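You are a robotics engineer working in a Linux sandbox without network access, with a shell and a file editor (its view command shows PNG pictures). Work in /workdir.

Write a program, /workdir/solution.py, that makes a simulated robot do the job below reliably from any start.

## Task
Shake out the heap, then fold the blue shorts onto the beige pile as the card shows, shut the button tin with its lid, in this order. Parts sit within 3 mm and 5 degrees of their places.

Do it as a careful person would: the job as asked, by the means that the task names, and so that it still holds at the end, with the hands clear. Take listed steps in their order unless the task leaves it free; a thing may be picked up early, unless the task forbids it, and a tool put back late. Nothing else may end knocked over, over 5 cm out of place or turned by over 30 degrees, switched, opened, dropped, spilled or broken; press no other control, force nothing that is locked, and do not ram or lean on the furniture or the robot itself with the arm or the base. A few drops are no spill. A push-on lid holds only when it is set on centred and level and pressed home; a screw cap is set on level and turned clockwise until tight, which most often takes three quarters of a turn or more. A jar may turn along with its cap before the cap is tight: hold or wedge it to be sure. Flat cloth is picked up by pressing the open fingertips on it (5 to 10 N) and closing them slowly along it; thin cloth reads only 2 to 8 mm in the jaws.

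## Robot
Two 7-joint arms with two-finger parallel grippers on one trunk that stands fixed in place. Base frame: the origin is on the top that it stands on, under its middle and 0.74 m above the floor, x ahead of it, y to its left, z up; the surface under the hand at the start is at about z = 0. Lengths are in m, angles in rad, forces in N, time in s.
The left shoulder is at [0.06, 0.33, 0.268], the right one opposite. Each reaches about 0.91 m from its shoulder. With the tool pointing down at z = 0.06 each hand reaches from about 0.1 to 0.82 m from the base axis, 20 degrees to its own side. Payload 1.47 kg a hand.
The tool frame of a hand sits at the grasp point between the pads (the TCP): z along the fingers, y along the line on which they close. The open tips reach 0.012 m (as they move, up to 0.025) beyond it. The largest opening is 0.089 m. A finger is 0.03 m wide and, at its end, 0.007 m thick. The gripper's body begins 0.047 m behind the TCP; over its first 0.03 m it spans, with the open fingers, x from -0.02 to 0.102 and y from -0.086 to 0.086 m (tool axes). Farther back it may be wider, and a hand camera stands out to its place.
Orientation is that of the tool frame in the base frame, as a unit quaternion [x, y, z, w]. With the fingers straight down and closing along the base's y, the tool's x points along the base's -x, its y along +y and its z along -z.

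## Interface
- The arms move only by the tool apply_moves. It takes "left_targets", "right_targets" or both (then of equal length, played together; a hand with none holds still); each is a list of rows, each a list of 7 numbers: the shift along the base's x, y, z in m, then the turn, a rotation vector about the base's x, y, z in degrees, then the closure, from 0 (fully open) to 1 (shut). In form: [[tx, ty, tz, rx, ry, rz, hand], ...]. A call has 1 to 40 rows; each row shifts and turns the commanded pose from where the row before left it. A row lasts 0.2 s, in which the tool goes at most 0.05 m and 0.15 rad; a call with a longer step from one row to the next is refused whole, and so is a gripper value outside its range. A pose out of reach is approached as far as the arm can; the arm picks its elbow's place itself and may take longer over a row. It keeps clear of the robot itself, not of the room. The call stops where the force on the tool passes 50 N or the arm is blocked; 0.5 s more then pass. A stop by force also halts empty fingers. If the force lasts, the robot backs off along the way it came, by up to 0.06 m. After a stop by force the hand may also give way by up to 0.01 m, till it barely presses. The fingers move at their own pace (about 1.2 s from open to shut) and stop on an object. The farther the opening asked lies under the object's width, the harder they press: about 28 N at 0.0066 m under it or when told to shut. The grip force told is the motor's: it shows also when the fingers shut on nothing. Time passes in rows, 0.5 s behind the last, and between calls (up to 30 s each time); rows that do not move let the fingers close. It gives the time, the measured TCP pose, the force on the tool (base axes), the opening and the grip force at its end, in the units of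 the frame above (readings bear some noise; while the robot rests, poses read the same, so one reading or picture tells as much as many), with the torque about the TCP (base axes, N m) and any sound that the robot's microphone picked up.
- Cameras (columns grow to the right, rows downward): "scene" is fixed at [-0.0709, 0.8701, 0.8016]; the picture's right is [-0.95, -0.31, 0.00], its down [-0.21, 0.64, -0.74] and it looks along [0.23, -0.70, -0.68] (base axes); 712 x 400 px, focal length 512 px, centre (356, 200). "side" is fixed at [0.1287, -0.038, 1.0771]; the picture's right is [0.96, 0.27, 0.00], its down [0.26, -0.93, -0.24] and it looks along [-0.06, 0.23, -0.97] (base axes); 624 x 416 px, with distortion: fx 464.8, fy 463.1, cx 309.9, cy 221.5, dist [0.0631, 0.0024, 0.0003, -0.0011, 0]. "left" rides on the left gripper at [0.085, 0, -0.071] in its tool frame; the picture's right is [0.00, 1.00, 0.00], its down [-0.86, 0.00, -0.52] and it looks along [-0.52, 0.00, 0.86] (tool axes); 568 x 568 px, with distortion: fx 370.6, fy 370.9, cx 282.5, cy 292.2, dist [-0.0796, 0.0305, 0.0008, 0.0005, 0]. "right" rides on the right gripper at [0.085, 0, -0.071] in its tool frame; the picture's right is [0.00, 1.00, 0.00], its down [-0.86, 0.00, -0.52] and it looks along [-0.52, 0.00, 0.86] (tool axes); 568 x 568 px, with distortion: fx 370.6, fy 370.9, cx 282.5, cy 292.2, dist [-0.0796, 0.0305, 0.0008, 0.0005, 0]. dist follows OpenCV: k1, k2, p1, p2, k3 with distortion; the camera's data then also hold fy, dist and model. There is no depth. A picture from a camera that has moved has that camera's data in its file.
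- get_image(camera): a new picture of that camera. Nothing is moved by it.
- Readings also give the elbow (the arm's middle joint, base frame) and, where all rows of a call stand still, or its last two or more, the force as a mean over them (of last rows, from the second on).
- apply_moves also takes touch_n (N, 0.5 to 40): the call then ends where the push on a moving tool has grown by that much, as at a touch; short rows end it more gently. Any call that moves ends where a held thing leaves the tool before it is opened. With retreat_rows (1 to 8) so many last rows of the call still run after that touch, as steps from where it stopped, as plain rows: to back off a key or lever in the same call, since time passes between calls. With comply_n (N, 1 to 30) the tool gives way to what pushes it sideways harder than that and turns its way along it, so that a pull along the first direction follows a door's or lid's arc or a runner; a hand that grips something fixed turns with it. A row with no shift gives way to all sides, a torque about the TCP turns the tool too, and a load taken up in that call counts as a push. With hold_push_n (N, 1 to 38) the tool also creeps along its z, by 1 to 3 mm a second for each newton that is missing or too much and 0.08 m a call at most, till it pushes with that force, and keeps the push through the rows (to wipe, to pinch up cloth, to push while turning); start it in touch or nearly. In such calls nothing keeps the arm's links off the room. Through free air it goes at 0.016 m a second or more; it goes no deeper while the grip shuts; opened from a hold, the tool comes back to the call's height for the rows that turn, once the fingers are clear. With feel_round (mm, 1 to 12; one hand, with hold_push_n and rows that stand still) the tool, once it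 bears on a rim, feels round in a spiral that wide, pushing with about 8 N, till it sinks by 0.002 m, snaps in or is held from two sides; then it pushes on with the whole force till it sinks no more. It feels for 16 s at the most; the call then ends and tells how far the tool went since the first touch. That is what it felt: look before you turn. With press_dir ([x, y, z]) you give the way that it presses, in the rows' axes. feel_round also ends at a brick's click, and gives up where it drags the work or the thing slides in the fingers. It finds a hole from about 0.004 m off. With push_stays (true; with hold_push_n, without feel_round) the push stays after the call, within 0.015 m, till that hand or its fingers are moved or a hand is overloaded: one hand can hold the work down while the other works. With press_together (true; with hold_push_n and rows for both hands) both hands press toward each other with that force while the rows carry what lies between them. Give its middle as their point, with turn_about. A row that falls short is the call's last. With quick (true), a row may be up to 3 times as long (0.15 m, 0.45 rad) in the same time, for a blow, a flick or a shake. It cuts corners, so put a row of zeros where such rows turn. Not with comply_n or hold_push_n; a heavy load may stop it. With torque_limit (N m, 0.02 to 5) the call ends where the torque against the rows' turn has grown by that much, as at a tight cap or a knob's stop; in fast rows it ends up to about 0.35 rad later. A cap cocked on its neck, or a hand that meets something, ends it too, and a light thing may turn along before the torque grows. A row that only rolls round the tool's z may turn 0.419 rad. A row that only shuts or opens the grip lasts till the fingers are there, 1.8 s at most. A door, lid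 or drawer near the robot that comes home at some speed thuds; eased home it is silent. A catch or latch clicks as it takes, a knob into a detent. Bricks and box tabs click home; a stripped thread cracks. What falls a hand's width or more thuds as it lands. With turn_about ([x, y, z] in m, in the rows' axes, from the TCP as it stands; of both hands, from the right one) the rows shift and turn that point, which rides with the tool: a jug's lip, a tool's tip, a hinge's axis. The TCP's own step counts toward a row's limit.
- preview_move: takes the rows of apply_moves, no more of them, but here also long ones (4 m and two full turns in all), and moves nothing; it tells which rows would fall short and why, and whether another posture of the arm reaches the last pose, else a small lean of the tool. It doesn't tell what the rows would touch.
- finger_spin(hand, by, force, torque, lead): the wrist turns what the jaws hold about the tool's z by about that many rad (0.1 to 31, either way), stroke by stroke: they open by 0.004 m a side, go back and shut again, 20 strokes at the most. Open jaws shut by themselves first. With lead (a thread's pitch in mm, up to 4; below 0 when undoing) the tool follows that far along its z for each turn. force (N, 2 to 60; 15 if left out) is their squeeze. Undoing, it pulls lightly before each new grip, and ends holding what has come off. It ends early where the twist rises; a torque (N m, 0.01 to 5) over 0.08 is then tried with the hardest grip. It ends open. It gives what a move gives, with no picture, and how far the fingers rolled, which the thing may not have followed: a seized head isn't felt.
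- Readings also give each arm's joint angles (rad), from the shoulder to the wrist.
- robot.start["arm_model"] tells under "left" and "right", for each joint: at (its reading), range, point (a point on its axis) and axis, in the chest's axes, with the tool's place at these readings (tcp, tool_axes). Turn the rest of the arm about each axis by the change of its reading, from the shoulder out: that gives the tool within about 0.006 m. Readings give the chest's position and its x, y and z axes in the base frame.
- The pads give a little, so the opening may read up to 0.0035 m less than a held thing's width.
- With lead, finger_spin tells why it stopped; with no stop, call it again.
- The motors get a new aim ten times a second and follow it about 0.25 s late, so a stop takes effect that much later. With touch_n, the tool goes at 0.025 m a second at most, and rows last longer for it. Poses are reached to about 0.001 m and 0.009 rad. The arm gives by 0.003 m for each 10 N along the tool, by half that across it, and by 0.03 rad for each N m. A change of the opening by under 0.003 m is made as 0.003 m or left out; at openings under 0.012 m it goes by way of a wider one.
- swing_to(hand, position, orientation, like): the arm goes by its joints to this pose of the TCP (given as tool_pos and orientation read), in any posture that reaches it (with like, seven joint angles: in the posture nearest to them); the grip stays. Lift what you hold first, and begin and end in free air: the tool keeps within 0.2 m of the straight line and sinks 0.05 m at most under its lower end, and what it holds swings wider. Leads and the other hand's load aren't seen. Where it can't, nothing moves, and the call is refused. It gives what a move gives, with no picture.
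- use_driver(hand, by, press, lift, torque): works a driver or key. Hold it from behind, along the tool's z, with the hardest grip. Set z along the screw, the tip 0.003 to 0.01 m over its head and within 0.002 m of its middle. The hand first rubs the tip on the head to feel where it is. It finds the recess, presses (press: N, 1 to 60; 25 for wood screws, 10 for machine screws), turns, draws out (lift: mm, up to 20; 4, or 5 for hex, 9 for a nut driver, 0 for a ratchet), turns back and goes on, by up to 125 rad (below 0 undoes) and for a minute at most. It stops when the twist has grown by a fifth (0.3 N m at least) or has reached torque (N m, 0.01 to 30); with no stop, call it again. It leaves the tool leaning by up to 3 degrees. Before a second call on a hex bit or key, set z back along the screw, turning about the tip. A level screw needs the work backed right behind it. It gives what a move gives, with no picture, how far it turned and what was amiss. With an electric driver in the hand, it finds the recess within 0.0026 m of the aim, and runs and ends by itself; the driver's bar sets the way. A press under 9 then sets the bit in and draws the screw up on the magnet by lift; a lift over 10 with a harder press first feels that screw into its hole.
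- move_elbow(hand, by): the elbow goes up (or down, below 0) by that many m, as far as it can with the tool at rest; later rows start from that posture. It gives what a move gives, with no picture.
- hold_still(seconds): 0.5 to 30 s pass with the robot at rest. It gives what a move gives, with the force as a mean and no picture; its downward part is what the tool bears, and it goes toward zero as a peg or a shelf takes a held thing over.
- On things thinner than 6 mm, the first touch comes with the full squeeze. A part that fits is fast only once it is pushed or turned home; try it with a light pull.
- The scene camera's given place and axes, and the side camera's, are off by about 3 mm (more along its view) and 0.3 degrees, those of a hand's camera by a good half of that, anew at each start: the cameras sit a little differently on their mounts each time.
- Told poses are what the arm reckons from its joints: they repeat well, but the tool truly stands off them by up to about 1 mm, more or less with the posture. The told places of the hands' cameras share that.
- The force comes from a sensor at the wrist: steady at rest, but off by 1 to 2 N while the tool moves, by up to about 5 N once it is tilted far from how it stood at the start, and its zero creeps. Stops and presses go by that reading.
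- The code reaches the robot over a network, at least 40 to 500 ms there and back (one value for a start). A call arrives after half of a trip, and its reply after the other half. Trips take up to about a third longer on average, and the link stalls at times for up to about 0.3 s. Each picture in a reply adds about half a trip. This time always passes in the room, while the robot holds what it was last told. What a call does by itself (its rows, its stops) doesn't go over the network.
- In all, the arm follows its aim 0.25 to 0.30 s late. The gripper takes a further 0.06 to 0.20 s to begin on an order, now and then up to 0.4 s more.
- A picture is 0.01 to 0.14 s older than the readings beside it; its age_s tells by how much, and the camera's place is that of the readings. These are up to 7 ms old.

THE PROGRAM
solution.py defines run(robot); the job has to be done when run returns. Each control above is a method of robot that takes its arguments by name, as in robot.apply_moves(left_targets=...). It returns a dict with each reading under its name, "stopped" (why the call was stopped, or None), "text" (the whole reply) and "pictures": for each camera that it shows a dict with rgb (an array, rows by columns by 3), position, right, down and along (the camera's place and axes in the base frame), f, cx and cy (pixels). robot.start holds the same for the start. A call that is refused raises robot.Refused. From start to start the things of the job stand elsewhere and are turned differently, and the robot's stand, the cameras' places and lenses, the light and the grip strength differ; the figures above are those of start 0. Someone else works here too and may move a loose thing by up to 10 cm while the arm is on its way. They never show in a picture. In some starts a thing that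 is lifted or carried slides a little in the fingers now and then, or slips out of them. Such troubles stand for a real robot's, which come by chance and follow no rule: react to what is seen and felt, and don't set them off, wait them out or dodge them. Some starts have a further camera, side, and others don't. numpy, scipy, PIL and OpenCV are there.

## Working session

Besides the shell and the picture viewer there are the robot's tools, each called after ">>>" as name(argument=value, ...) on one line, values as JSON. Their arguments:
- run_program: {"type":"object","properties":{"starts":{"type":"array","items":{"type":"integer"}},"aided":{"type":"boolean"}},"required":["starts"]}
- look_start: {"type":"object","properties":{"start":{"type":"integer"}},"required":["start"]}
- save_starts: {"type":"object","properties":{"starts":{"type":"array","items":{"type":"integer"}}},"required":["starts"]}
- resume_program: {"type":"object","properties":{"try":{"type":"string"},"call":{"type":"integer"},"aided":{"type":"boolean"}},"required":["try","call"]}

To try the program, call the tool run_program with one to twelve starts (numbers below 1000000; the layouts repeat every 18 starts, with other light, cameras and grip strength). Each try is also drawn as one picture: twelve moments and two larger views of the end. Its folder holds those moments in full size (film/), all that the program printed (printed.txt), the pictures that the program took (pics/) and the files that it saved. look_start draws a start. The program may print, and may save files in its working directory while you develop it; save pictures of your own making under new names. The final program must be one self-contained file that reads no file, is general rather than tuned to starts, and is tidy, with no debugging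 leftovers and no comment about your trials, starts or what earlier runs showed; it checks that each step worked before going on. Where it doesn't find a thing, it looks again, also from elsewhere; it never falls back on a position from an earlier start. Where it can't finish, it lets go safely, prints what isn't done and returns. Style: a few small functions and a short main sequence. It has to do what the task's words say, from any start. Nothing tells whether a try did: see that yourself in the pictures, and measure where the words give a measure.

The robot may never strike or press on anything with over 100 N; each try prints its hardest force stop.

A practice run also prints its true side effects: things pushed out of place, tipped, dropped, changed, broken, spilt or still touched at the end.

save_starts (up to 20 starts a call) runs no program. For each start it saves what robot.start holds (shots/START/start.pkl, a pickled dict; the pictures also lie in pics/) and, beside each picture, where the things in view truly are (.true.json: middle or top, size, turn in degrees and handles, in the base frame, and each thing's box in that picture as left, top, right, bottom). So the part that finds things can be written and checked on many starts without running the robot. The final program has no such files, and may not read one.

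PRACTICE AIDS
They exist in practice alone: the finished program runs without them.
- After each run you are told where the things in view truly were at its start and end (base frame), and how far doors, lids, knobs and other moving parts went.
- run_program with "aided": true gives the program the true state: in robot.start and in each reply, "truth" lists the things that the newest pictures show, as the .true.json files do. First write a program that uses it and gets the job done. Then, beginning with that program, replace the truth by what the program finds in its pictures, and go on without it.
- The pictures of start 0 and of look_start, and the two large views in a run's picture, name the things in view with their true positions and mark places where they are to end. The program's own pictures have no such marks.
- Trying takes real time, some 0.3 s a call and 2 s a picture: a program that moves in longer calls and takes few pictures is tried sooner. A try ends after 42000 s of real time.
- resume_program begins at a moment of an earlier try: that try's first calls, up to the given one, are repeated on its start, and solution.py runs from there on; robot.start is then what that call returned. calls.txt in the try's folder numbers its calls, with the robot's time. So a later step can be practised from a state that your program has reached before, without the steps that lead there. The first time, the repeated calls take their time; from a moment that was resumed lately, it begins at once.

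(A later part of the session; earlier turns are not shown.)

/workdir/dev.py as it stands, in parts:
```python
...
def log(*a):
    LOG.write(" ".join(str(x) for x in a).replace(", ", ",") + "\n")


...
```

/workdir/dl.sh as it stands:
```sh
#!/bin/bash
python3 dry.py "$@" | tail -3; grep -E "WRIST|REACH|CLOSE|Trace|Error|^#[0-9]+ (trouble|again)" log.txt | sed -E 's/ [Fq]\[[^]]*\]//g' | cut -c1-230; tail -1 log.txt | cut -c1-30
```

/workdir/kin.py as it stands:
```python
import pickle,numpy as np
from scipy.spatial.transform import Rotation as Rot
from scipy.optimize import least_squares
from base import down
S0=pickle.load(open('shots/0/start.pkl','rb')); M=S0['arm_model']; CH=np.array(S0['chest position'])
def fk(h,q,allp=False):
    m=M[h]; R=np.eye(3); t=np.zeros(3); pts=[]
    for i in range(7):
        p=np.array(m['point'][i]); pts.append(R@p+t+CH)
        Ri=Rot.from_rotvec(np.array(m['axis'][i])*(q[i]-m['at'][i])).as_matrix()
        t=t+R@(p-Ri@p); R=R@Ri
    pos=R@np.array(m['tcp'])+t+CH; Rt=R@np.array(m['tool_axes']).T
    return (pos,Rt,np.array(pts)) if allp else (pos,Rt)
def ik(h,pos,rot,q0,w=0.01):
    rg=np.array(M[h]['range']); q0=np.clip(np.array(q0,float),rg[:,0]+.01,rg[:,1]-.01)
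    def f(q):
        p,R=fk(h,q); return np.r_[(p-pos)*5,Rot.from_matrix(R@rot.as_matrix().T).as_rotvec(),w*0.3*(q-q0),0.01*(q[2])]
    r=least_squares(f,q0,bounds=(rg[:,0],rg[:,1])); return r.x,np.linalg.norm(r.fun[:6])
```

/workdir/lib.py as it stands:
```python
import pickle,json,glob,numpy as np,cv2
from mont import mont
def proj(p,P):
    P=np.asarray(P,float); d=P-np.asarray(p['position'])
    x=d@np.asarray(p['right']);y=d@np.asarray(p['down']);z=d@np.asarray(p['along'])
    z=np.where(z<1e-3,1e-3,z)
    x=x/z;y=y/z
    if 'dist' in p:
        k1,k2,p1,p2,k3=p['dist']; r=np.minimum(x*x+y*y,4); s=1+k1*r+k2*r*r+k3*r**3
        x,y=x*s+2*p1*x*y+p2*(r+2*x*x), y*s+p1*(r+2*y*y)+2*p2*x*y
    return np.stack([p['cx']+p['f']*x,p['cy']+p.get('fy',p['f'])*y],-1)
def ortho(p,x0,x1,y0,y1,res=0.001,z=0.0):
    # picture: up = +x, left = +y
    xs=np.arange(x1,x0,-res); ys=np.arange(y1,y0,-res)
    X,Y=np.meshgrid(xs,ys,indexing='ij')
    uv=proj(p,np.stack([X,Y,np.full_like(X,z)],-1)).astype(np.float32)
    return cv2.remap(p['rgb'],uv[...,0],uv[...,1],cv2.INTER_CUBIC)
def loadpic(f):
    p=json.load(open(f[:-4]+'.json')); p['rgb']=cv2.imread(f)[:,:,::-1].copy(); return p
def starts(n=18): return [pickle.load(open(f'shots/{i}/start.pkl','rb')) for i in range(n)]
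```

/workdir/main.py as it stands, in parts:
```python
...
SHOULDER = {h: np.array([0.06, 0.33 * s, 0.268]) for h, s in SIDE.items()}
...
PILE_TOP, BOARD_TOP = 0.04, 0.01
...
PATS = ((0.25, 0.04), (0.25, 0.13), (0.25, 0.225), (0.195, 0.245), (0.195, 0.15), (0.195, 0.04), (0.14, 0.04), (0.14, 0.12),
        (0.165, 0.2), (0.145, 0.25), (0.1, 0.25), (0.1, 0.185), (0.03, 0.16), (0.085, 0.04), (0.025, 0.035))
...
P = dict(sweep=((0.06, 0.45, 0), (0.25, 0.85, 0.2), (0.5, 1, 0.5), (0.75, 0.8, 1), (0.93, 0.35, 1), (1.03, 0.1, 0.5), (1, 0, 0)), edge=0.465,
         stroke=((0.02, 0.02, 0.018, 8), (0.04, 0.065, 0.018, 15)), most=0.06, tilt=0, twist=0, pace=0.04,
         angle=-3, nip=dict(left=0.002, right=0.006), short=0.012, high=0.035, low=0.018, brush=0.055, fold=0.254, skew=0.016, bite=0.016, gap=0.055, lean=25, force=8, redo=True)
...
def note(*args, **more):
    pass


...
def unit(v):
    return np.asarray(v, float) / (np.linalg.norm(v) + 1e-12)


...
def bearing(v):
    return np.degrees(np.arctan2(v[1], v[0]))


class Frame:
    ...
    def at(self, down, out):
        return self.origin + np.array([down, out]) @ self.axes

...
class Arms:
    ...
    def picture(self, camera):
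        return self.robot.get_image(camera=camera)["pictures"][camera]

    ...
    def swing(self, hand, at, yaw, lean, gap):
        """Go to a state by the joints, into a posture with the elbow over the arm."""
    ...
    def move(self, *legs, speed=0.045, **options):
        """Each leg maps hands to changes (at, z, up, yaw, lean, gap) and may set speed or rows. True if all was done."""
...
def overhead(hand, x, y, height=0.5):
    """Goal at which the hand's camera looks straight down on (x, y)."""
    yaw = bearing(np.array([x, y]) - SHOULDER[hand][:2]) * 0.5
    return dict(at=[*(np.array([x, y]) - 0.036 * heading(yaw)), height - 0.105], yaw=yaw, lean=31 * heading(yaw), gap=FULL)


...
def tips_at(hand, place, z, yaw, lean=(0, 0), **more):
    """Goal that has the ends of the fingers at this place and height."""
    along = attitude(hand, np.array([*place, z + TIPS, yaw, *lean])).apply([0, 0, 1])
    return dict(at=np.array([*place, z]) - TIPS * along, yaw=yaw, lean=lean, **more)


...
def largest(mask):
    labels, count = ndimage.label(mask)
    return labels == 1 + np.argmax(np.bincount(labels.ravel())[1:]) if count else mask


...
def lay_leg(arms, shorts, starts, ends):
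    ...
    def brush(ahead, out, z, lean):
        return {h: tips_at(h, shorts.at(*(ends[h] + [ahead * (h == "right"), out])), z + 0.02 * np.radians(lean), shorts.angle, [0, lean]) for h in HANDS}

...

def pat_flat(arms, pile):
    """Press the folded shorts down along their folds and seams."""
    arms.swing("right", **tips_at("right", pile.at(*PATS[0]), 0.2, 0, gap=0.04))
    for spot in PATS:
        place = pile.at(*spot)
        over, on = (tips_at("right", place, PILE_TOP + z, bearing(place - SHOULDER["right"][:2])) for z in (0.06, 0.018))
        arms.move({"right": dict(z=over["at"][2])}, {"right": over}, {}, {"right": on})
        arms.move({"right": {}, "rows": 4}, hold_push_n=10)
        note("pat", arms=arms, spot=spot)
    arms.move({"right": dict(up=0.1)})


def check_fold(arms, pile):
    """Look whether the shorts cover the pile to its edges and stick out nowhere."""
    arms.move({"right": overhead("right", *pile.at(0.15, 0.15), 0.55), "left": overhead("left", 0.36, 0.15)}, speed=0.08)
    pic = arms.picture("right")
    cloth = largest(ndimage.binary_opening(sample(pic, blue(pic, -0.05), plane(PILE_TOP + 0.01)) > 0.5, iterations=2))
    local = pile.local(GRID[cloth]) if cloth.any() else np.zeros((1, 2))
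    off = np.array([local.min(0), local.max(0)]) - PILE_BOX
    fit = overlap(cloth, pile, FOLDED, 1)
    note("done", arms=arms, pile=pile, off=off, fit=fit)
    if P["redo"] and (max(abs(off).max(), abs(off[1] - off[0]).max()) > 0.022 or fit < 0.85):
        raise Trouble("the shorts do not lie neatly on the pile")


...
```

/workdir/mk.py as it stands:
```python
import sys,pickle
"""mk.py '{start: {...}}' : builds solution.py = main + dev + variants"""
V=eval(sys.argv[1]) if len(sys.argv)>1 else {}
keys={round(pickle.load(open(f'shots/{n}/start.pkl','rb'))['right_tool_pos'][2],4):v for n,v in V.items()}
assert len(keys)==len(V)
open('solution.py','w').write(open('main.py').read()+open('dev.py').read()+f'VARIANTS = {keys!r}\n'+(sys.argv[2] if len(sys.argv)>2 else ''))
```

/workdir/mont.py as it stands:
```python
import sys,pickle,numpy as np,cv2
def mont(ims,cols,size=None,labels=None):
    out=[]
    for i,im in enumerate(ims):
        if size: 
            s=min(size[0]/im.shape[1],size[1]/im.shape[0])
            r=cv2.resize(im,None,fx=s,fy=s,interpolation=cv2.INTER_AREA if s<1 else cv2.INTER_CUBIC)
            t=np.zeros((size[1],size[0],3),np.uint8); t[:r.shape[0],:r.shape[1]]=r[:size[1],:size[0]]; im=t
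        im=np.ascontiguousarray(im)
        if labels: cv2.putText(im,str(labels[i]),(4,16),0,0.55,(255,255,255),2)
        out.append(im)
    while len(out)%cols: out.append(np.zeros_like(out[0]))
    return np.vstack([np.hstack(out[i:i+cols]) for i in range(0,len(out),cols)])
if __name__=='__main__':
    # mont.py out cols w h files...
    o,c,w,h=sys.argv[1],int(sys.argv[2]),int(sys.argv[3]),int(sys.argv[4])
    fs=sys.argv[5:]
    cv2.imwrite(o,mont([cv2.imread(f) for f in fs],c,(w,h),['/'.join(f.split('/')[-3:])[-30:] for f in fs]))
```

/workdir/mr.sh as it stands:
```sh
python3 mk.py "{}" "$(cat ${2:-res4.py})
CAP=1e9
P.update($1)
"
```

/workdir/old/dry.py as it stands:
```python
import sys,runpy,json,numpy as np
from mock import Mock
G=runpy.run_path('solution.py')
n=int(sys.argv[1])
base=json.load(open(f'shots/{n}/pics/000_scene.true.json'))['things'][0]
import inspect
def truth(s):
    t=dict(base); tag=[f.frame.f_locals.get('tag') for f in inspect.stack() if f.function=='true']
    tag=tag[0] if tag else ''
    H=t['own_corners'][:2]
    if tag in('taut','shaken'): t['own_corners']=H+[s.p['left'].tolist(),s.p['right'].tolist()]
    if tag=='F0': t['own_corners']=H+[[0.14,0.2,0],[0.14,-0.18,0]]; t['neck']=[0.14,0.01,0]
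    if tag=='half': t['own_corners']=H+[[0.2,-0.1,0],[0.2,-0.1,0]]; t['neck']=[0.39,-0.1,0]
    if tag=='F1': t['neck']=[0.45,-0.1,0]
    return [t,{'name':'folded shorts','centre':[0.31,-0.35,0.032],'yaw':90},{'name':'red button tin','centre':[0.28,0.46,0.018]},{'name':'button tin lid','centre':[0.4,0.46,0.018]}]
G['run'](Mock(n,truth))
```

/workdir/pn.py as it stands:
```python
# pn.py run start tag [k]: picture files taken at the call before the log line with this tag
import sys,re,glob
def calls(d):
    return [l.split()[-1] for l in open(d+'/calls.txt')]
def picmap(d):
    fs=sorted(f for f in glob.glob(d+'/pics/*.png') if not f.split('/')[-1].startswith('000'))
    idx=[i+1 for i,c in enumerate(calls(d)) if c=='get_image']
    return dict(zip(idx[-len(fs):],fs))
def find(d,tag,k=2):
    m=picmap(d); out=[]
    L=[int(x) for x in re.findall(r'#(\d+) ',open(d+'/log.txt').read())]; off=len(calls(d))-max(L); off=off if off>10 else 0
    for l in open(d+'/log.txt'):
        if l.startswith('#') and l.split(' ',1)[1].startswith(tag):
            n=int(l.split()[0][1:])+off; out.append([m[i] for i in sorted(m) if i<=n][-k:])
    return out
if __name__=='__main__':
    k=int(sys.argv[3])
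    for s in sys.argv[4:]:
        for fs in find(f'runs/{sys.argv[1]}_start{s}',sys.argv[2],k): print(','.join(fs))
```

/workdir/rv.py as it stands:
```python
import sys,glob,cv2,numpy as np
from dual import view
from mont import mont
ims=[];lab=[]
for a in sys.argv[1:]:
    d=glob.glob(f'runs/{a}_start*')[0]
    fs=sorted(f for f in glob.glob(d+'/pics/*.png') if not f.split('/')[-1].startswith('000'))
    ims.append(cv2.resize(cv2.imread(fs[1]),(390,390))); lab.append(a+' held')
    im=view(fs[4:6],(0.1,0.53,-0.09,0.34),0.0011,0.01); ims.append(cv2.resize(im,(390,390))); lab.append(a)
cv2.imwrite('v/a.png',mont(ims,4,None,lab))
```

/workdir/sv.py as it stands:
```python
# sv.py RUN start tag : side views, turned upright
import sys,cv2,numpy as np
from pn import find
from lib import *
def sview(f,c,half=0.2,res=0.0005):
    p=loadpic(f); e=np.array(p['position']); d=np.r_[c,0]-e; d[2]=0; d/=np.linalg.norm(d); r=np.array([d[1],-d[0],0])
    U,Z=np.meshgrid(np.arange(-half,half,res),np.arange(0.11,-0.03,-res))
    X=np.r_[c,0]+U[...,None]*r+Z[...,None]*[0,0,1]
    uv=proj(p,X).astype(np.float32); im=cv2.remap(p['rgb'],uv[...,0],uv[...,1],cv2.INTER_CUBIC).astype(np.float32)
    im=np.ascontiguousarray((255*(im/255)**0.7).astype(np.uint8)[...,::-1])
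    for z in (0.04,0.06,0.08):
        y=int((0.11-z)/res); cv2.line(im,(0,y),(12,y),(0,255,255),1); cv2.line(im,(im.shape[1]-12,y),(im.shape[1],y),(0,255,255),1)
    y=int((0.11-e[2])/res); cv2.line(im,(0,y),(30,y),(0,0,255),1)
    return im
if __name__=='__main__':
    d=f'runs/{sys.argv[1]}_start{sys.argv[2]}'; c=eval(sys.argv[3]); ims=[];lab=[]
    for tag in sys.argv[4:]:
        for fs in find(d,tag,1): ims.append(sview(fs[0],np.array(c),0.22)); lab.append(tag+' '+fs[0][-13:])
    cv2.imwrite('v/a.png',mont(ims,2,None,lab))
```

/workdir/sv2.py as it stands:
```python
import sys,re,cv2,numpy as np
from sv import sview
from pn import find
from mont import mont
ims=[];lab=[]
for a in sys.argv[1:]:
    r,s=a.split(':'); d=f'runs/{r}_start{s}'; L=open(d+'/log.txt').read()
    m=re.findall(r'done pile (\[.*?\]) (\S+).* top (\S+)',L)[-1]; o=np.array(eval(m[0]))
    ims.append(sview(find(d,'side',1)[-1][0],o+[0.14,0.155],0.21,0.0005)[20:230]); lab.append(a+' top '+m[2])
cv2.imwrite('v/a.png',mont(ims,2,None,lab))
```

>>> resume_program(try="028_start4", call=86, aided=true)

```text
start 4: the program ran to its end; ended at 152 s after 11 calls; force stops 0; side effects: none; picture: runs/034_start4/film.png
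truly, at the start (base frame, m): blue shorts middle [0.285, 0.035, 0.031], its own corners (two of the hem, then the upper outer ends) [[0.333, 0.024, 0.001], [0.321, 0.154, 0.002], [0.218, 0.158, 0.006], [0.196, 0.008, 0.004]], the middle of its top edge [0.26, 0.102, 0.001], 18% lying open; red button tin middle [0.253, 0.478, 0.018], turned 66.0 degrees; button tin lid middle [0.374, 0.494, 0.016], turned 59.0 degrees; lid mat middle [0.374, 0.494, 0.004], turned 59.0 degrees
truly, at the end (base frame, m): blue shorts middle [0.371, 0.089, -0.009], its own corners (two of the hem, then the upper outer ends) [[0.499, 0.233, -0.127], [0.542, 0.208, -0.123], [0.159, 0.154, 0.026], [0.15, 0.143, 0.012]], the middle of its top edge [0.141, -0.022, 0.019], 38% lying open; red button tin middle [0.253, 0.478, 0.018], turned 66.0 degrees; button tin lid middle [0.374, 0.494, 0.016], turned 59.0 degrees
finished
```

```bash
cd /workdir; python3 rv.py 033 034; grep -h -E "doubled|OFF" runs/03[34]_start4/log.txt | cut -c1-300
```

```text
#11 doubled origin [0.144,-0.035] angle 0.0 fit=0.9243014001045722 TRUE [[0.508,0.235,-0.122],[0.563,0.185,-0.099],[0.149,0.15,0.025],[0.145,0.141,0.012]] neck [0.137,-0.027,0.019] open 0.39 top 0.027 
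#11 doubled origin [0.149,-0.03] angle -1.4 fit=0.926567989402753 TRUE [[0.499,0.233,-0.127],[0.542,0.208,-0.123],[0.159,0.154,0.026],[0.15,0.143,0.012]] neck [0.141,-0.022,0.019] open 0.38 top 0.028 
```

View /workdir/v/a.png

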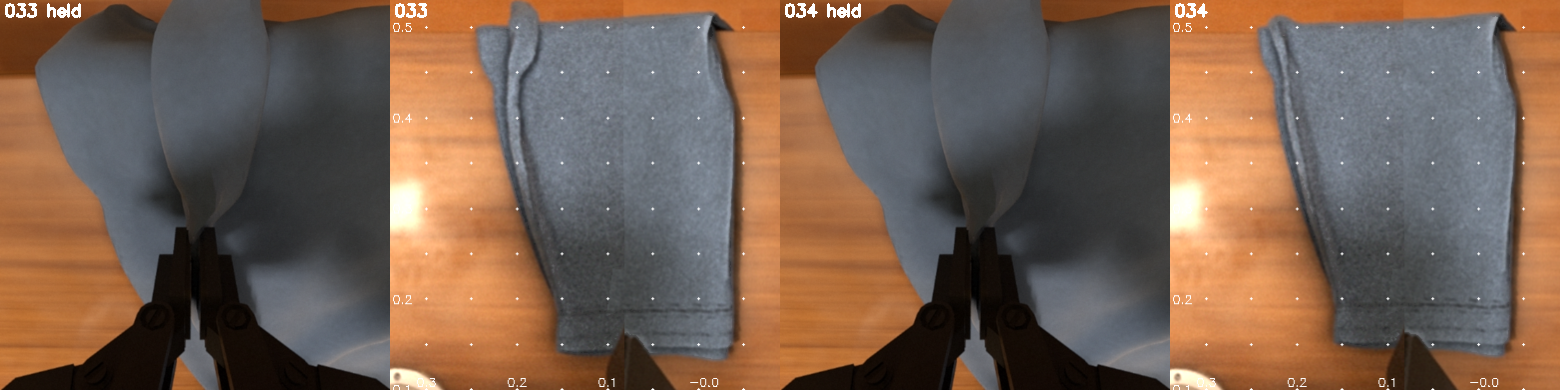

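```bash
cd /workdir; python3 - <<'E'
s=open('main.py').read()
s=s.replace('''stroke=((0.02, 0.02, 0.018, 8), (0.04, 0.065, 0.018, 15)),''','''stroke=((0.75, 0.0, 0.018, 3), (1, 0.025, 0.018, 8), (1, 0.066, 0.018, 15)),''')
s=s.replace('''[ahead * (h == "right"), out]''','''[ahead * swing * (h == "right"), out]''')
old=s[s.index('def pat_flat'):s.index('    pic = arms.picture("right")\n    cloth = largest(ndimage.binary_opening(sample')]
new='''def pat_flat(arms, pile):
    """Press the folded shorts down along their folds and seams, leaning the hand where they lie close to its arm."""
    arms.swing("right", **tips_at("right", pile.at(*PATS[0]), 0.2, 0, gap=0.04))
    for spot in PATS:
        arm = pile.at(*spot) - SHOULDER["right"][:2]
        lean = 240 * min(np.linalg.norm(arm) - 0.245, 0) * unit(arm)
        over, on = (tips_at("right", pile.at(*spot), PILE_TOP + z, bearing(arm), lean) for z in (0.06, 0.018))
        if any(arms.move({"right": dict(z=over["at"][2])}, {"right": over}, {}, {"right": on}) for _ in range(2)):
            arms.move({"right": {}, "rows": 4}, hold_push_n=10)
        note("pat", arms=arms, spot=spot)
    arms.move({"right": dict(up=0.05)}, {"right": tips_at("right", pile.at(0.2, 0.1), 0.2, 0)})


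def check_fold(arms, pile):
    """Look whether the shorts cover the pile to its edges and stick out nowhere."""
    view = overhead("right", *pile.at(0.15, 0.15), 0.55)
    if not arms.move({"right": view, "left": overhead("left", 0.36, 0.15)}, speed=0.08):
        arms.swing("right", **view)
'''
s=s.replace(old,new)
open('main.py','w').write(s)
E
cat dry.py; sed -n 1,200p mock.py
```

```text
import sys,numpy as np
from mock import Mock
src=open('main.py').read()+open('dev.py').read()+"VARIANTS={}\n"+open('fake.py').read()+"REAL=False\n"
G={}; exec(src,G)
yp=float(sys.argv[1]); ang=float(sys.argv[2])
G['find_pile']=lambda pic: G['Frame'](np.array([0.31,yp])-G['Frame']([0,0],ang).at(0.131,0.158),ang)
G['P'].update(eval(sys.argv[3]) if len(sys.argv)>3 else {})
G['run'](Mock(0))
"""kinematic dry run: checks row limits, reach and joint ranges"""
import sys,pickle,json,runpy,numpy as np,cv2
from scipy.spatial.transform import Rotation as Rot
import kin
class Refused(Exception): pass
class Mock:
    Refused=Refused
    def __init__(s,n,truth=None):
        s.start=pickle.load(open(f'shots/{n}/start.pkl','rb')); s.n=n; s.t=0
        s.q={h:np.array(s.start[h+'_joint angles']) for h in('left','right')}
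        s.p={h:np.array(s.start[h+'_tool_pos']) for h in s.q}; s.r={h:Rot.from_quat(s.start[h+'_orientation']) for h in s.q}; s.g={h:0 for h in s.q}
        s.truth=truth; s.poly=np.array([[0.2,-0.05],[0.38,-0.08],[0.36,0.18],[0.22,0.2]])
    def reply(s,warn=''):
        d={'stopped':None,'text':warn,'time':s.t,'pictures':{}}
        for h in s.q:
            d.update({h+'_tool_pos':s.p[h].tolist(),h+'_orientation':s.r[h].as_quat().tolist(),h+'_gripper_width':max(0.089*(1-s.g[h]),0.004),h+'_ft_force':[0,0,0],h+'_joint angles':s.q[h].tolist()})
        return d
    def swing_to(s,hand,position,orientation,like):
        s.p[hand]=np.array(position); s.r[hand]=Rot.from_quat(orientation); s.q[hand],e=kin.ik(hand,s.p[hand],s.r[hand],like); s.t+=3.5
        return s.reply()
    def apply_moves(s,left_targets=None,right_targets=None,quick=False,**kw):
        warn={}; T={h:t for h,t in(('left',left_targets),('right',right_targets)) if t}
        n=len(next(iter(T.values()))); assert n<=40 and all(len(t)==n for t in T.values())
        assert not(quick and 'hold_push_n' in kw)
        for i in range(n):
            for h,t in T.items():
                r=np.array(t[i]); k=3 if quick else 1
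                assert np.linalg.norm(r[:3])<=0.05*k+1e-9 and np.radians(np.linalg.norm(r[3:6]))<=0.15*k+1e-9 and 0<=r[6]<=1,r
                s.p[h]=s.p[h]+r[:3]; s.r[h]=Rot.from_rotvec(r[3:6],degrees=True)*s.r[h]; s.g[h]=r[6]
                if np.abs(r[:6]).max()>1e-9:
                    q0=s.q[h].copy()
                    s.q[h],e=kin.ik(h,s.p[h],s.r[h],q0)
                    if s.q[h][5]<0.35: warn['w'+h]=f'WRIST {h} {s.q[h][5]:.2f} at {np.round(s.p[h],2)}'
                    if e>0.02: warn[h]=f'REACH {h} {e:.2f} at {np.round(s.p[h],2)} q{np.round(s.q[h],1)}'
            d=s.clear()
            if d[0]<0.0: warn['c']=f'CLOSE {d[0]:.3f} {d[1]}'
        s.t+=0.2*n+0.8
        return s.reply(' '.join(warn.values()))
    def balls(s,h):
        p,R,P=kin.fk(h,s.q[h],True); B=[]
        for a,b,r,nm in((P[0]-[0,0,0.25],P[1],0.065,'base'),(P[1],P[3],0.06,'upper'),(P[3],P[4],0.055,'fore'),(P[4],p-0.247*R[:,2],0.055,'wrist'),(p-0.247*R[:,2],p-0.07*R[:,2],0.045,'hand'),(p+R@[0.03,0,-0.08],p+R@[0.09,0,-0.07],0.02,'cam'),(p-0.05*R[:,2],p+0.015*R[:,2],0.02,'finger')):
            B+=[(a+(b-a)*t,r,nm) for t in np.linspace(0,1,5)]
        return B
    def clear(s):
        a,b=s.balls('left'),s.balls('right')
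        D=np.linalg.norm(np.array([x[0] for x in a])[:,None]-np.array([x[0] for x in b])[None],axis=2)-np.array([x[1] for x in a])[:,None]-np.array([x[1] for x in b])[None]
        i,j=np.unravel_index(D.argmin(),D.shape); return D.min(),(a[i][2],b[j][2])
    def get_image(s,camera):
        s.t+=0.35; p=dict(s.start['pictures'][camera])
        if camera in s.q:
            R=s.r[camera]; p.update(position=s.p[camera]+R.apply([0.085,0,-0.071]),right=R.apply([0,1,0]),down=R.apply([-0.857,0,-0.515]),along=R.apply([-0.515,0,0.857]))
            from lib import proj
            im=np.full((568,568,3),(160,90,40),np.uint8)
            o='left' if camera=='right' else 'right'
            P=np.c_[s.poly,np.zeros(len(s.poly))]
            if s.p[o][2]>0.65: P=s.p[o]+np.array([[0,0,0],[0.1,0,-0.3],[0,0,-0.6],[-0.1,0,-0.3]])
            cv2.fillPoly(im,[np.clip(proj(p,P),-2000,2000).astype(np.int32)],(90,105,130)); p['rgb']=im
        out={'pictures':{camera:p},'text':'taken','stopped':None}
        if s.truth: out['truth']=s.truth(s)
        return out
    def hold_still(s,seconds): s.t+=seconds; return s.reply()
    def move_elbow(s,hand,by): s.t+=1.5; return s.reply()
```

```bash
cd /workdir; for a in "-0.27 -4" "-0.27 7" "-0.37 -7" "-0.37 7"; do echo == $a; ./dl.sh $a "{'redo':False}"; grep -B2 "^#pat" log.txt | grep -o "q\[.*\]" | awk -F, '{printf "%s/%s ", $4,$6} END {print ""}' | cut -c1-400; done; ./mr.sh "dict(on=2,redo=False)"
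```

```text
== -0.27 -4
finished
  #64 t106.7 r4 | l [0.133,-0.196,0.044] w3.0 | r [0.435,-0.289,0.074] w3.0 WRIST left 0.30 at [ 0.13 -0.19  0.11]
  #69 t116.9 r5 | l [0.155,0.128,0.059] w3.0 | r [0.456,0.192,0.059] w3.0 WRIST left 0.32 at [ 0.13 -0.17  0.12]
  #143 t227.4 r9 | r [0.325,-0
2.6/0.61 2.6/0.61 2.6/0.61 2.6/0.61 2.52/0.63 2.52/0.63 2.66/0.61 2.66/0.61 2.77/0.61 2.77/0.61 2.79/0.61 2.79/0.61 2.96/0.66 2.96/0.66 2.97/0.66 2.97/0.66 2.82/0.61 2.82/0.61 2.8/0.61 2.8/0.61 2.92/0.64 2.92/0.64 3.0/0.72 3.0/0.72 2.95/1.04 2.95/1.04 2.97/0.89 2.97/0.89 2.94/1.1 2.94/1.1 
== -0.27 7
finished
  #64 t106.7 r5 | l [0.133,-0.196,0.044] w3.0 | r [0.421,-0.286,0.074] w3.0 WRIST left 0.30 at [ 0.13 -0.19  0.11]
  #69 t116.9 r5 | l [0.155,0.128,0.059] w3.0 | r [0.442,0.191,0.059] w3.0 WRIST left 0.32 at [ 0.13 -0.17  0.12]
  #143 t227.0 r9 | r [0.325,-0
2.54/0.62 2.54/0.62 2.58/0.62 2.58/0.62 2.53/0.62 2.53/0.62 2.7/0.61 2.7/0.61 2.76/0.61 2.76/0.61 2.72/0.61 2.72/0.61 2.9/0.63 2.9/0.63 2.94/0.65 2.94/0.65 2.83/0.62 2.83/0.62 2.84/0.62 2.84/0.62 2.97/0.66 2.97/0.66 2.99/0.75 2.99/0.75 2.95/1.07 2.95/1.07 2.99/0.77 2.99/0.77 2.96/1.0 2.96/1.0 
== -0.37 -7
finished
  #64 t106.2 r4 | l [0.133,-0.24,0.044] w3.0 | r [0.439,-0.334,0.074] w3.0 WRIST left 0.35 at [ 0.13 -0.23  0.11] CLOSE -0.002 ('wrist','base')
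  #65 t109.8 r4 | l [0.133,-0.24,0.044] w3.0 | r [0.439,-0.334,0.074] w3.0 CLOSE -0.002 ('wrist','base')
  #66 t111.0 r4 | l [0.133,-0.24,0.104] w3.0 | r [0.439,-0.334,0.134] w3.0 CLOSE -0.001 ('wrist','upper')
  #143 t227.8 r8 | r [0.325,-0
2.51/0.63 2.51/0.63 2.58/0.62 2.58/0.62 2.57/0.62 2.57/0.62 2.74/0.61 2.74/0.61 2.77/0.61 2.77/0.61 2.69/0.61 2.69/0.61 2.86/0.62 2.86/0.62 2.94/0.65 2.94/0.65 2.86/0.62 2.86/0.62 2.89/0.63 2.89/0.63 3.0/0.72 3.0/0.72 2.99/0.8 2.99/0.8 2.95/1.08 2.95/1.08 3.0/0.69 3.0/0.69 2.97/0.91 2.97/0.91 
== -0.37 7
finished
  #64 t106.5 r4 | l [0.133,-0.238,0.044] w3.0 | r [0.424,-0.329,0.074] w3.0 WRIST left 0.34 at [ 0.13 -0.23  0.11] CLOSE -0.001 ('wrist','base')
  #65 t110.0 r4 | l [0.133,-0.238,0.044] w3.0 | r [0.424,-0.329,0.074] w3.0 CLOSE -0.001 ('wrist','base')
  #143 t227.4 r8 | r [0.325,-0
2.46/0.64 2.46/0.64 2.57/0.62 2.57/0.62 2.62/0.61 2.62/0.61 2.8/0.61 2.8/0.61 2.77/0.61 2.77/0.61 2.63/0.61 2.63/0.61 2.78/0.61 2.78/0.61 2.91/0.64 2.91/0.64 2.9/0.63 2.9/0.63 2.96/0.66 2.96/0.66 2.98/0.84 2.98/0.84 2.98/0.83 2.98/0.83 2.95/1.07 2.95/1.07 2.92/0.64 2.92/0.64 3.0/0.72 3.0/0.72 
```

>>> resume_program(try="028_start4", call=86, aided=true)

```text
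start 4: the program ran to its end; ended at 248 s after 70 calls; force stops 0; side effects: none; picture: runs/035_start4/film.png
truly, at the start (base frame, m): blue shorts middle [0.285, 0.035, 0.031], its own corners (two of the hem, then the upper outer ends) [[0.333, 0.024, 0.001], [0.321, 0.154, 0.002], [0.218, 0.158, 0.006], [0.196, 0.008, 0.004]], the middle of its top edge [0.26, 0.102, 0.001], 18% lying open; red button tin middle [0.253, 0.478, 0.018], turned 66.0 degrees; button tin lid middle [0.374, 0.494, 0.016], turned 59.0 degrees; lid mat middle [0.374, 0.494, 0.004], turned 59.0 degrees
truly, at the end (base frame, m): blue shorts middle [0.326, -0.376, 0.05], its own corners (two of the hem, then the upper outer ends) [[0.215, -0.225, 0.041], [0.288, -0.273, 0.043], [0.189, -0.332, 0.066], [0.171, -0.346, 0.046]], the middle of its top edge [0.191, -0.506, 0.05], 31% lying open; red button tin middle [0.253, 0.478, 0.018], turned 66.0 degrees; button tin lid middle [0.374, 0.494, 0.016], turned 59.0 degrees; folded shorts middle [0.313, -0.358, 0.032], turned 97.0 degrees; folded shorts middle [0.306, -0.352, 0.016], turned 95.0 degrees
finished
```

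```bash
cd /workdir; python3 rv.py 035; cp v/a.png v/b.png; grep -E "^#|OFF.*reach|stopped" runs/035_start4/log.txt | cut -c1-260; python3 fin.py 035 4; python3 - <<'E'
import cv2,numpy as np
a=cv2.imread('/workdir/v/a.png');b=cv2.imread('/workdir/v/b.png')
a=a[:,:a.shape[1]//4]; b=b[:,:780]
b=cv2.resize(b,(int(780*a.shape[0]/390),a.shape[0]))
cv2.imwrite('/workdir/v/b.png',np.hstack([b,a]))
E
python3 sv2.py 035:4
```

```text
#3 leg held w3.2 3.6  TRUE [[0.516,0.231,-0.117],[0.556,0.137,-0.074],[0.139,0.116,0.048],[0.139,0.133,0.016]] neck [0.136,-0.036,0.019] open 0.4 top 0.059 
#4 opened w25.2 24.5 
#7 brushed w25.2 24.5  TRUE [[0.512,0.234,-0.118],[0.568,0.175,-0.077],[0.141,0.14,0.027],[0.139,0.136,0.011]] neck [0.136,-0.035,0.019] open 0.39 top 0.028 
#11 doubled origin [0.141,-0.039] angle 1.1 fit=0.9180052189040302 TRUE [[0.509,0.233,-0.119],[0.565,0.174,-0.079],[0.141,0.14,0.027],[0.139,0.136,0.011]] neck [0.136,-0.035,0.019] open 0.39 top 0.028 
#14 hip taken w3.6 9.5 at=[0.40652689 0.20379917] slope=0.18170496630363644 seam=0.2542669627371447 TRUE [[0.521,0.238,-0.106],[0.571,0.171,-0.066],[0.165,0.138,0.031],[0.158,0.132,0.014]] neck [0.158,-0.036,0.021] open 0.37 top 0.038 
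#16 hip lifted w3.2 behind=0.00 TRUE [[0.515,0.242,-0.092],[0.567,0.171,-0.06],[0.165,0.139,0.03],[0.159,0.133,0.013]] neck [0.159,-0.035,0.02] open 0.36 top 0.073 
  #18 t166.2 r497 | l [0.331,0.213,0.4] w3.2 F[-0.2,-2.0,-0.4] OFF [-0.003,-0.029,-0.004] 0.01 q[0.68,-0.58,-0.18,2.06,-0.1,1.66,2.12] | r [0.32,-0.022,0.399] w8.8 F[-0.7,1.6,-1.7] q[1.53,-0.26,-0.54,1.78,-0.14,1.6,2.55] stopped in row 1 (right hand): the forc
#18 stretched w3.2 8.8 {'spots': {'left': array([0.2475    ,0.24307067]),'right': array([0.2315    ,0.01507696])}}
#20 over pile w3.2 6.5  TRUE [[0.275,-0.231,0.149],[0.346,-0.277,0.171],[0.234,-0.342,0.131],[0.275,-0.35,0.104]] neck [0.262,-0.508,0.114] open 0.1 top 0.377 
#corners over pile [[113,281,149],[178,227,171],[59,176,131],[99,163,104]]
#22 on pile w3.2 6.5  TRUE [[0.217,-0.225,0.046],[0.29,-0.272,0.041],[0.188,-0.335,0.072],[0.169,-0.347,0.046]] neck [0.189,-0.505,0.057] open 0.29 top 0.086 
#corners on pile [[56,294,46],[123,239,41],[14,189,72],[-6,179,46]]
#28 done pile [0.197,-0.524] 7.0 off [[-4,-7],[-5,-15]] fit 0.910 TRUE [[0.216,-0.226,0.045],[0.29,-0.272,0.042],[0.187,-0.334,0.071],[0.169,-0.347,0.045]] neck [0.189,-0.505,0.056] open 0.3 top 0.084 
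#corners [[55,293,45],[123,239,42],[13,190,71],[-6,179,45]] top 0.084
#pat (0.25,0.04) 0.050 [-1.3,1.0,4.6] 0.084
#pat (0.25,0.13) 0.052 [-0.5,-0.1,3.3] 0.084
#pat (0.25,0.225) 0.052 [-0.3,0.1,6.3] 0.084
#pat (0.195,0.245) 0.049 [-2.6,-1.1,8.2] 0.084
#pat (0.195,0.15) 0.049 [-4.4,-0.6,10.3] 0.084
#pat (0.195,0.04) 0.048 [-3.2,1.0,9.7] 0.084
#pat (0.14,0.04) 0.049 [-2.1,0.5,7.7] 0.084
#pat (0.14,0.12) 0.048 [-4.1,1.2,10.8] 0.084
#pat (0.165,0.2) 0.049 [-2.9,1.2,8.1] 0.084
#pat (0.145,0.25) 0.047 [-3.2,-1.8,9.1] 0.084
#pat (0.1,0.25) 0.046 [-2.5,-3.2,12.2] 0.084
#pat (0.1,0.185) 0.049 [-3.8,0.3,12.8] 0.084
#pat (0.03,0.16) 0.049 [-0.7,0.8,11.7] 0.084
#pat (0.085,0.04) 0.047 [-2.3,3.4,10.7] 0.084
#pat (0.025,0.035) 0.046 [-1.1,3.2,13.5] 0.084
#66 done pile [0.197,-0.524] 7.0 off [[-3,-5],[0,-13]] fit 0.930 TRUE [[0.215,-0.225,0.041],[0.288,-0.273,0.043],[0.189,-0.332,0.066],[0.171,-0.346,0.046]] neck [0.191,-0.506,0.05] open 0.31 top 0.078 
#corners [[54,295,41],[121,238,43],[15,192,66],[-4,180,46]] top 0.078
#69 side TRUE [[0.215,-0.225,0.041],[0.288,-0.273,0.043],[0.189,-0.332,0.066],[0.171,-0.346,0.046]] neck [0.191,-0.506,0.05] open 0.31 top 0.078 
```

View /workdir/v/b.png

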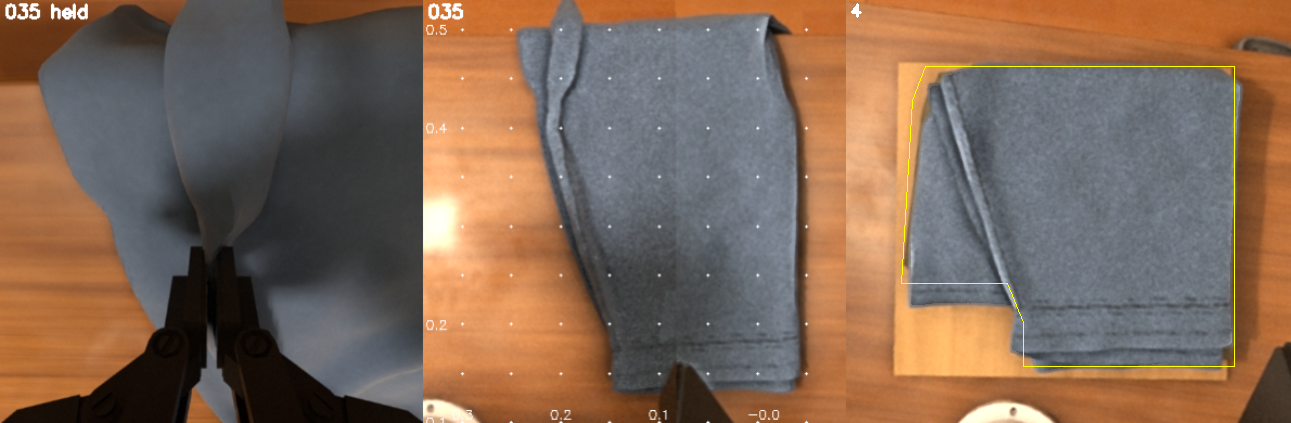

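```bash
cd /workdir; ls runs | tail -4; python3 sv2.py 035:4 028:4; grep -n "^P = " -A3 main.py
```

```text
032_start4
033_start4
034_start4
035_start4
34:P = dict(sweep=((0.06, 0.45, 0), (0.25, 0.85, 0.2), (0.5, 1, 0.5), (0.75, 0.8, 1), (0.93, 0.35, 1), (1.03, 0.1, 0.5), (1, 0, 0)), edge=0.465,
35-         stroke=((0.75, 0.0, 0.018, 3), (1, 0.025, 0.018, 8), (1, 0.066, 0.018, 15)), most=0.06, tilt=0, twist=0, pace=0.04,
36-         angle=-3, nip=dict(left=0.002, right=0.006), short=0.012, high=0.035, low=0.018, brush=0.055, fold=0.254, skew=0.016, bite=0.016, gap=0.055, lean=25, force=8, redo=True)
37-
```

View /workdir/v/a.png

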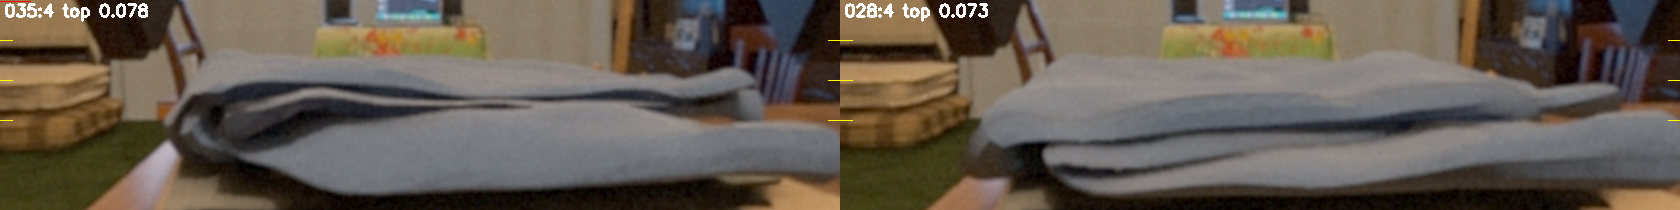

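```bash
cd /workdir; sed -i 's/stroke=((0.75, 0.0, 0.018, 3), (1, 0.025, 0.018, 8), (1, 0.066, 0.018, 15))/stroke=((0, -0.006, 0.019, 0), (1, -0.01, 0.017, 0), (1, 0.02, 0.017, 8), (1, 0.07, 0.017, 15))/; s/edge=0.465/edge=0.467/' main.py; ./mr.sh "dict(on=1,redo=False)"
```

```text
(no output)
```

>>> resume_program(try="028_start4", call=86, aided=true)

```text
start 4: the program ran to its end; ended at 182 s after 28 calls; force stops 0; side effects: none; picture: runs/036_start4/film.png
truly, at the start (base frame, m): blue shorts middle [0.285, 0.035, 0.031], its own corners (two of the hem, then the upper outer ends) [[0.333, 0.024, 0.001], [0.321, 0.154, 0.002], [0.218, 0.158, 0.006], [0.196, 0.008, 0.004]], the middle of its top edge [0.26, 0.102, 0.001], 18% lying open; red button tin middle [0.253, 0.478, 0.018], turned 66.0 degrees; button tin lid middle [0.374, 0.494, 0.016], turned 59.0 degrees; lid mat middle [0.374, 0.494, 0.004], turned 59.0 degrees
truly, at the end (base frame, m): blue shorts middle [0.314, -0.364, 0.051], its own corners (two of the hem, then the upper outer ends) [[0.212, -0.211, 0.037], [0.266, -0.261, 0.041], [0.188, -0.323, 0.079], [0.168, -0.321, 0.028]], the middle of its top edge [0.162, -0.472, 0.046], 31% lying open; red button tin middle [0.253, 0.478, 0.018], turned 66.0 degrees; button tin lid middle [0.374, 0.494, 0.016], turned 59.0 degrees; folded shorts middle [0.312, -0.358, 0.032], turned 97.0 degrees; folded shorts middle [0.306, -0.352, 0.016], turned 95.0 degrees; linen board middle [0.307, -0.355, 0.004], turned 96.0 degrees
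finished
```

```bash
cd /workdir; cat > rf.sh <<'X'
python3 rv.py $1; cp v/a.png v/b.png; grep -E "^#|OFF.*reach|stopped" runs/$1_start4/log.txt | cut -c1-260; python3 fin.py $1 4; python3 - <<'E'
import cv2,numpy as np
a=cv2.imread('/workdir/v/a.png');b=cv2.imread('/workdir/v/b.png')
a=a[:,:a.shape[1]//4]; b=b[:,:780]
b=cv2.resize(b,(int(780*a.shape[0]/390),a.shape[0]))
cv2.imwrite('/workdir/v/b.png',np.hstack([b,a]))
E
X
bash rf.sh 036
```

```text
#3 leg held w3.2 3.6  TRUE [[0.514,0.232,-0.117],[0.556,0.137,-0.073],[0.139,0.115,0.048],[0.139,0.133,0.016]] neck [0.138,-0.037,0.019] open 0.4 top 0.059 
#4 opened w25.2 24.5 
#7 brushed w25.2 24.5  TRUE [[0.51,0.237,-0.124],[0.551,0.212,-0.116],[0.155,0.149,0.026],[0.147,0.139,0.012]] neck [0.141,-0.028,0.019] open 0.39 top 0.028 
#11 doubled origin [0.148,-0.035] angle -0.2 fit=0.9266404805914972 TRUE [[0.503,0.237,-0.125],[0.543,0.211,-0.118],[0.155,0.149,0.026],[0.147,0.139,0.012]] neck [0.141,-0.028,0.019] open 0.38 top 0.028 
#14 hip taken w8.5 10.8 at=[0.41864273 0.20623094] slope=0.22954369355754814 seam=0.2576863185534423 TRUE [[0.501,0.237,-0.119],[0.539,0.207,-0.111],[0.179,0.147,0.03],[0.169,0.138,0.014]] neck [0.167,-0.029,0.02] open 0.36 top 0.034 
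#16 hip lifted w5.9 behind=0.00 TRUE [[0.511,0.238,-0.104],[0.545,0.205,-0.095],[0.183,0.15,0.03],[0.173,0.141,0.013]] neck [0.168,-0.025,0.02] open 0.35 top 0.074 
  #18 t166.4 r753 | l [0.345,0.222,0.401] w5.6 F[-0.2,-1.6,-0.8] OFF [-0.001,-0.024,-0.003] 0.00 q[0.73,-0.57,-0.24,2.04,-0.13,1.66,2.08] | r [0.326,-0.02,0.399] w9.5 F[-0.6,1.3,-1.7] q[1.55,-0.26,-0.58,1.77,-0.14,1.59,2.56] stopped in row 1 (left hand): the f
#18 stretched w5.6 9.5 {'spots': {'left': array([0.2475    ,0.25038898]),'right': array([0.2315    ,0.01530419])}}
#20 over pile w5.2 9.5  TRUE [[0.294,-0.215,0.152],[0.323,-0.251,0.16],[0.21,-0.336,0.14],[0.292,-0.32,0.102]] neck [0.272,-0.469,0.086] open 0.1 top 0.375 
#corners over pile [[134,295,152],[158,256,160],[36,185,140],[119,191,102]]
#22 on pile w5.2 9.5  TRUE [[0.212,-0.21,0.038],[0.266,-0.261,0.041],[0.19,-0.323,0.08],[0.168,-0.321,0.028]] neck [0.163,-0.472,0.047] open 0.3 top 0.084 
#corners on pile [[53,310,38],[101,253,41],[18,200,80],[-4,205,28]]
#28 done pile [0.197,-0.524] 7.0 off [[-23,-2],[-5,0]] fit 0.844 TRUE [[0.212,-0.211,0.037],[0.266,-0.261,0.041],[0.188,-0.323,0.079],[0.168,-0.321,0.028]] neck [0.162,-0.472,0.046] open 0.31 top 0.082 
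#corners [[53,309,37],[101,253,41],[16,201,79],[-4,205,28]] top 0.082
```

View /workdir/v/b.png

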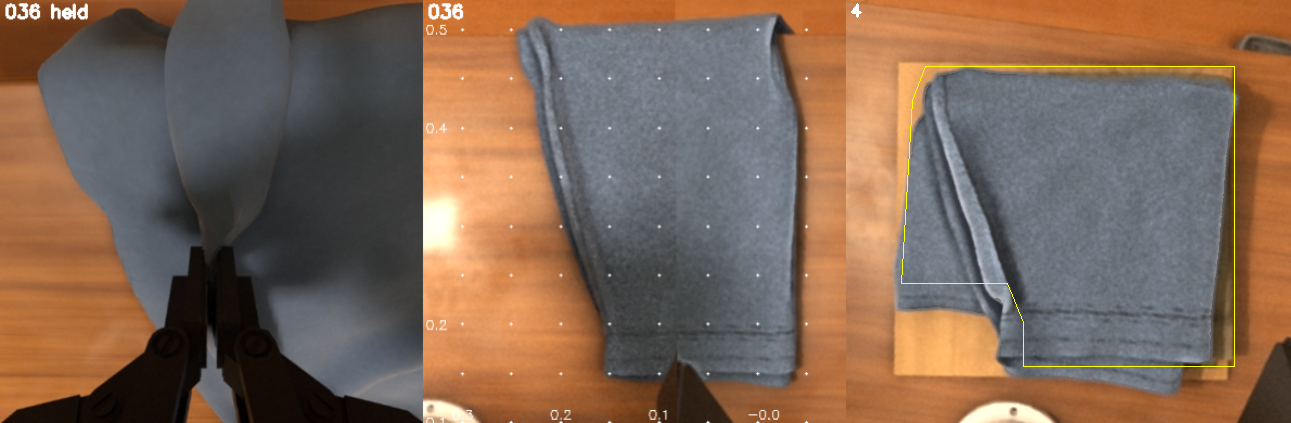

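```bash
cd /workdir; cat > rz.py <<'E'
import sys,glob,cv2,numpy as np
from dual import view
from pn import find
from mont import mont
ims=[];lab=[]
for a in sys.argv[1:]:
    if ':' in a:
        r,s=a.split(':'); fs=find(f'runs/{r}_start{s}','doubled',2)[0]
    else:
        d=glob.glob(f'runs/{a}_start*')[0]
        fs=sorted(f for f in glob.glob(d+'/pics/*.png') if not f.split('/')[-1].startswith('000'))[4:6]
    im=view(fs[:1],(0.11,0.53,0.09,0.27),0.0006,0.015).astype(np.float32)
    g=np.log(im.mean(2)+5); e=cv2.GaussianBlur(g,(0,0),1.5)-cv2.GaussianBlur(g,(0,0),12)
    ims.append(np.clip(im*np.exp(2*np.clip(e,-.2,.2))[...,None],0,255).astype(np.uint8)); lab.append(a)
cv2.imwrite('v/a.png',mont(ims,6,None,lab))
E
python3 rz.py 028:4 031 033 034 035 036 028:15 028:10 028:7 028:9 028:8 028:16
```

```text
(no output)
```

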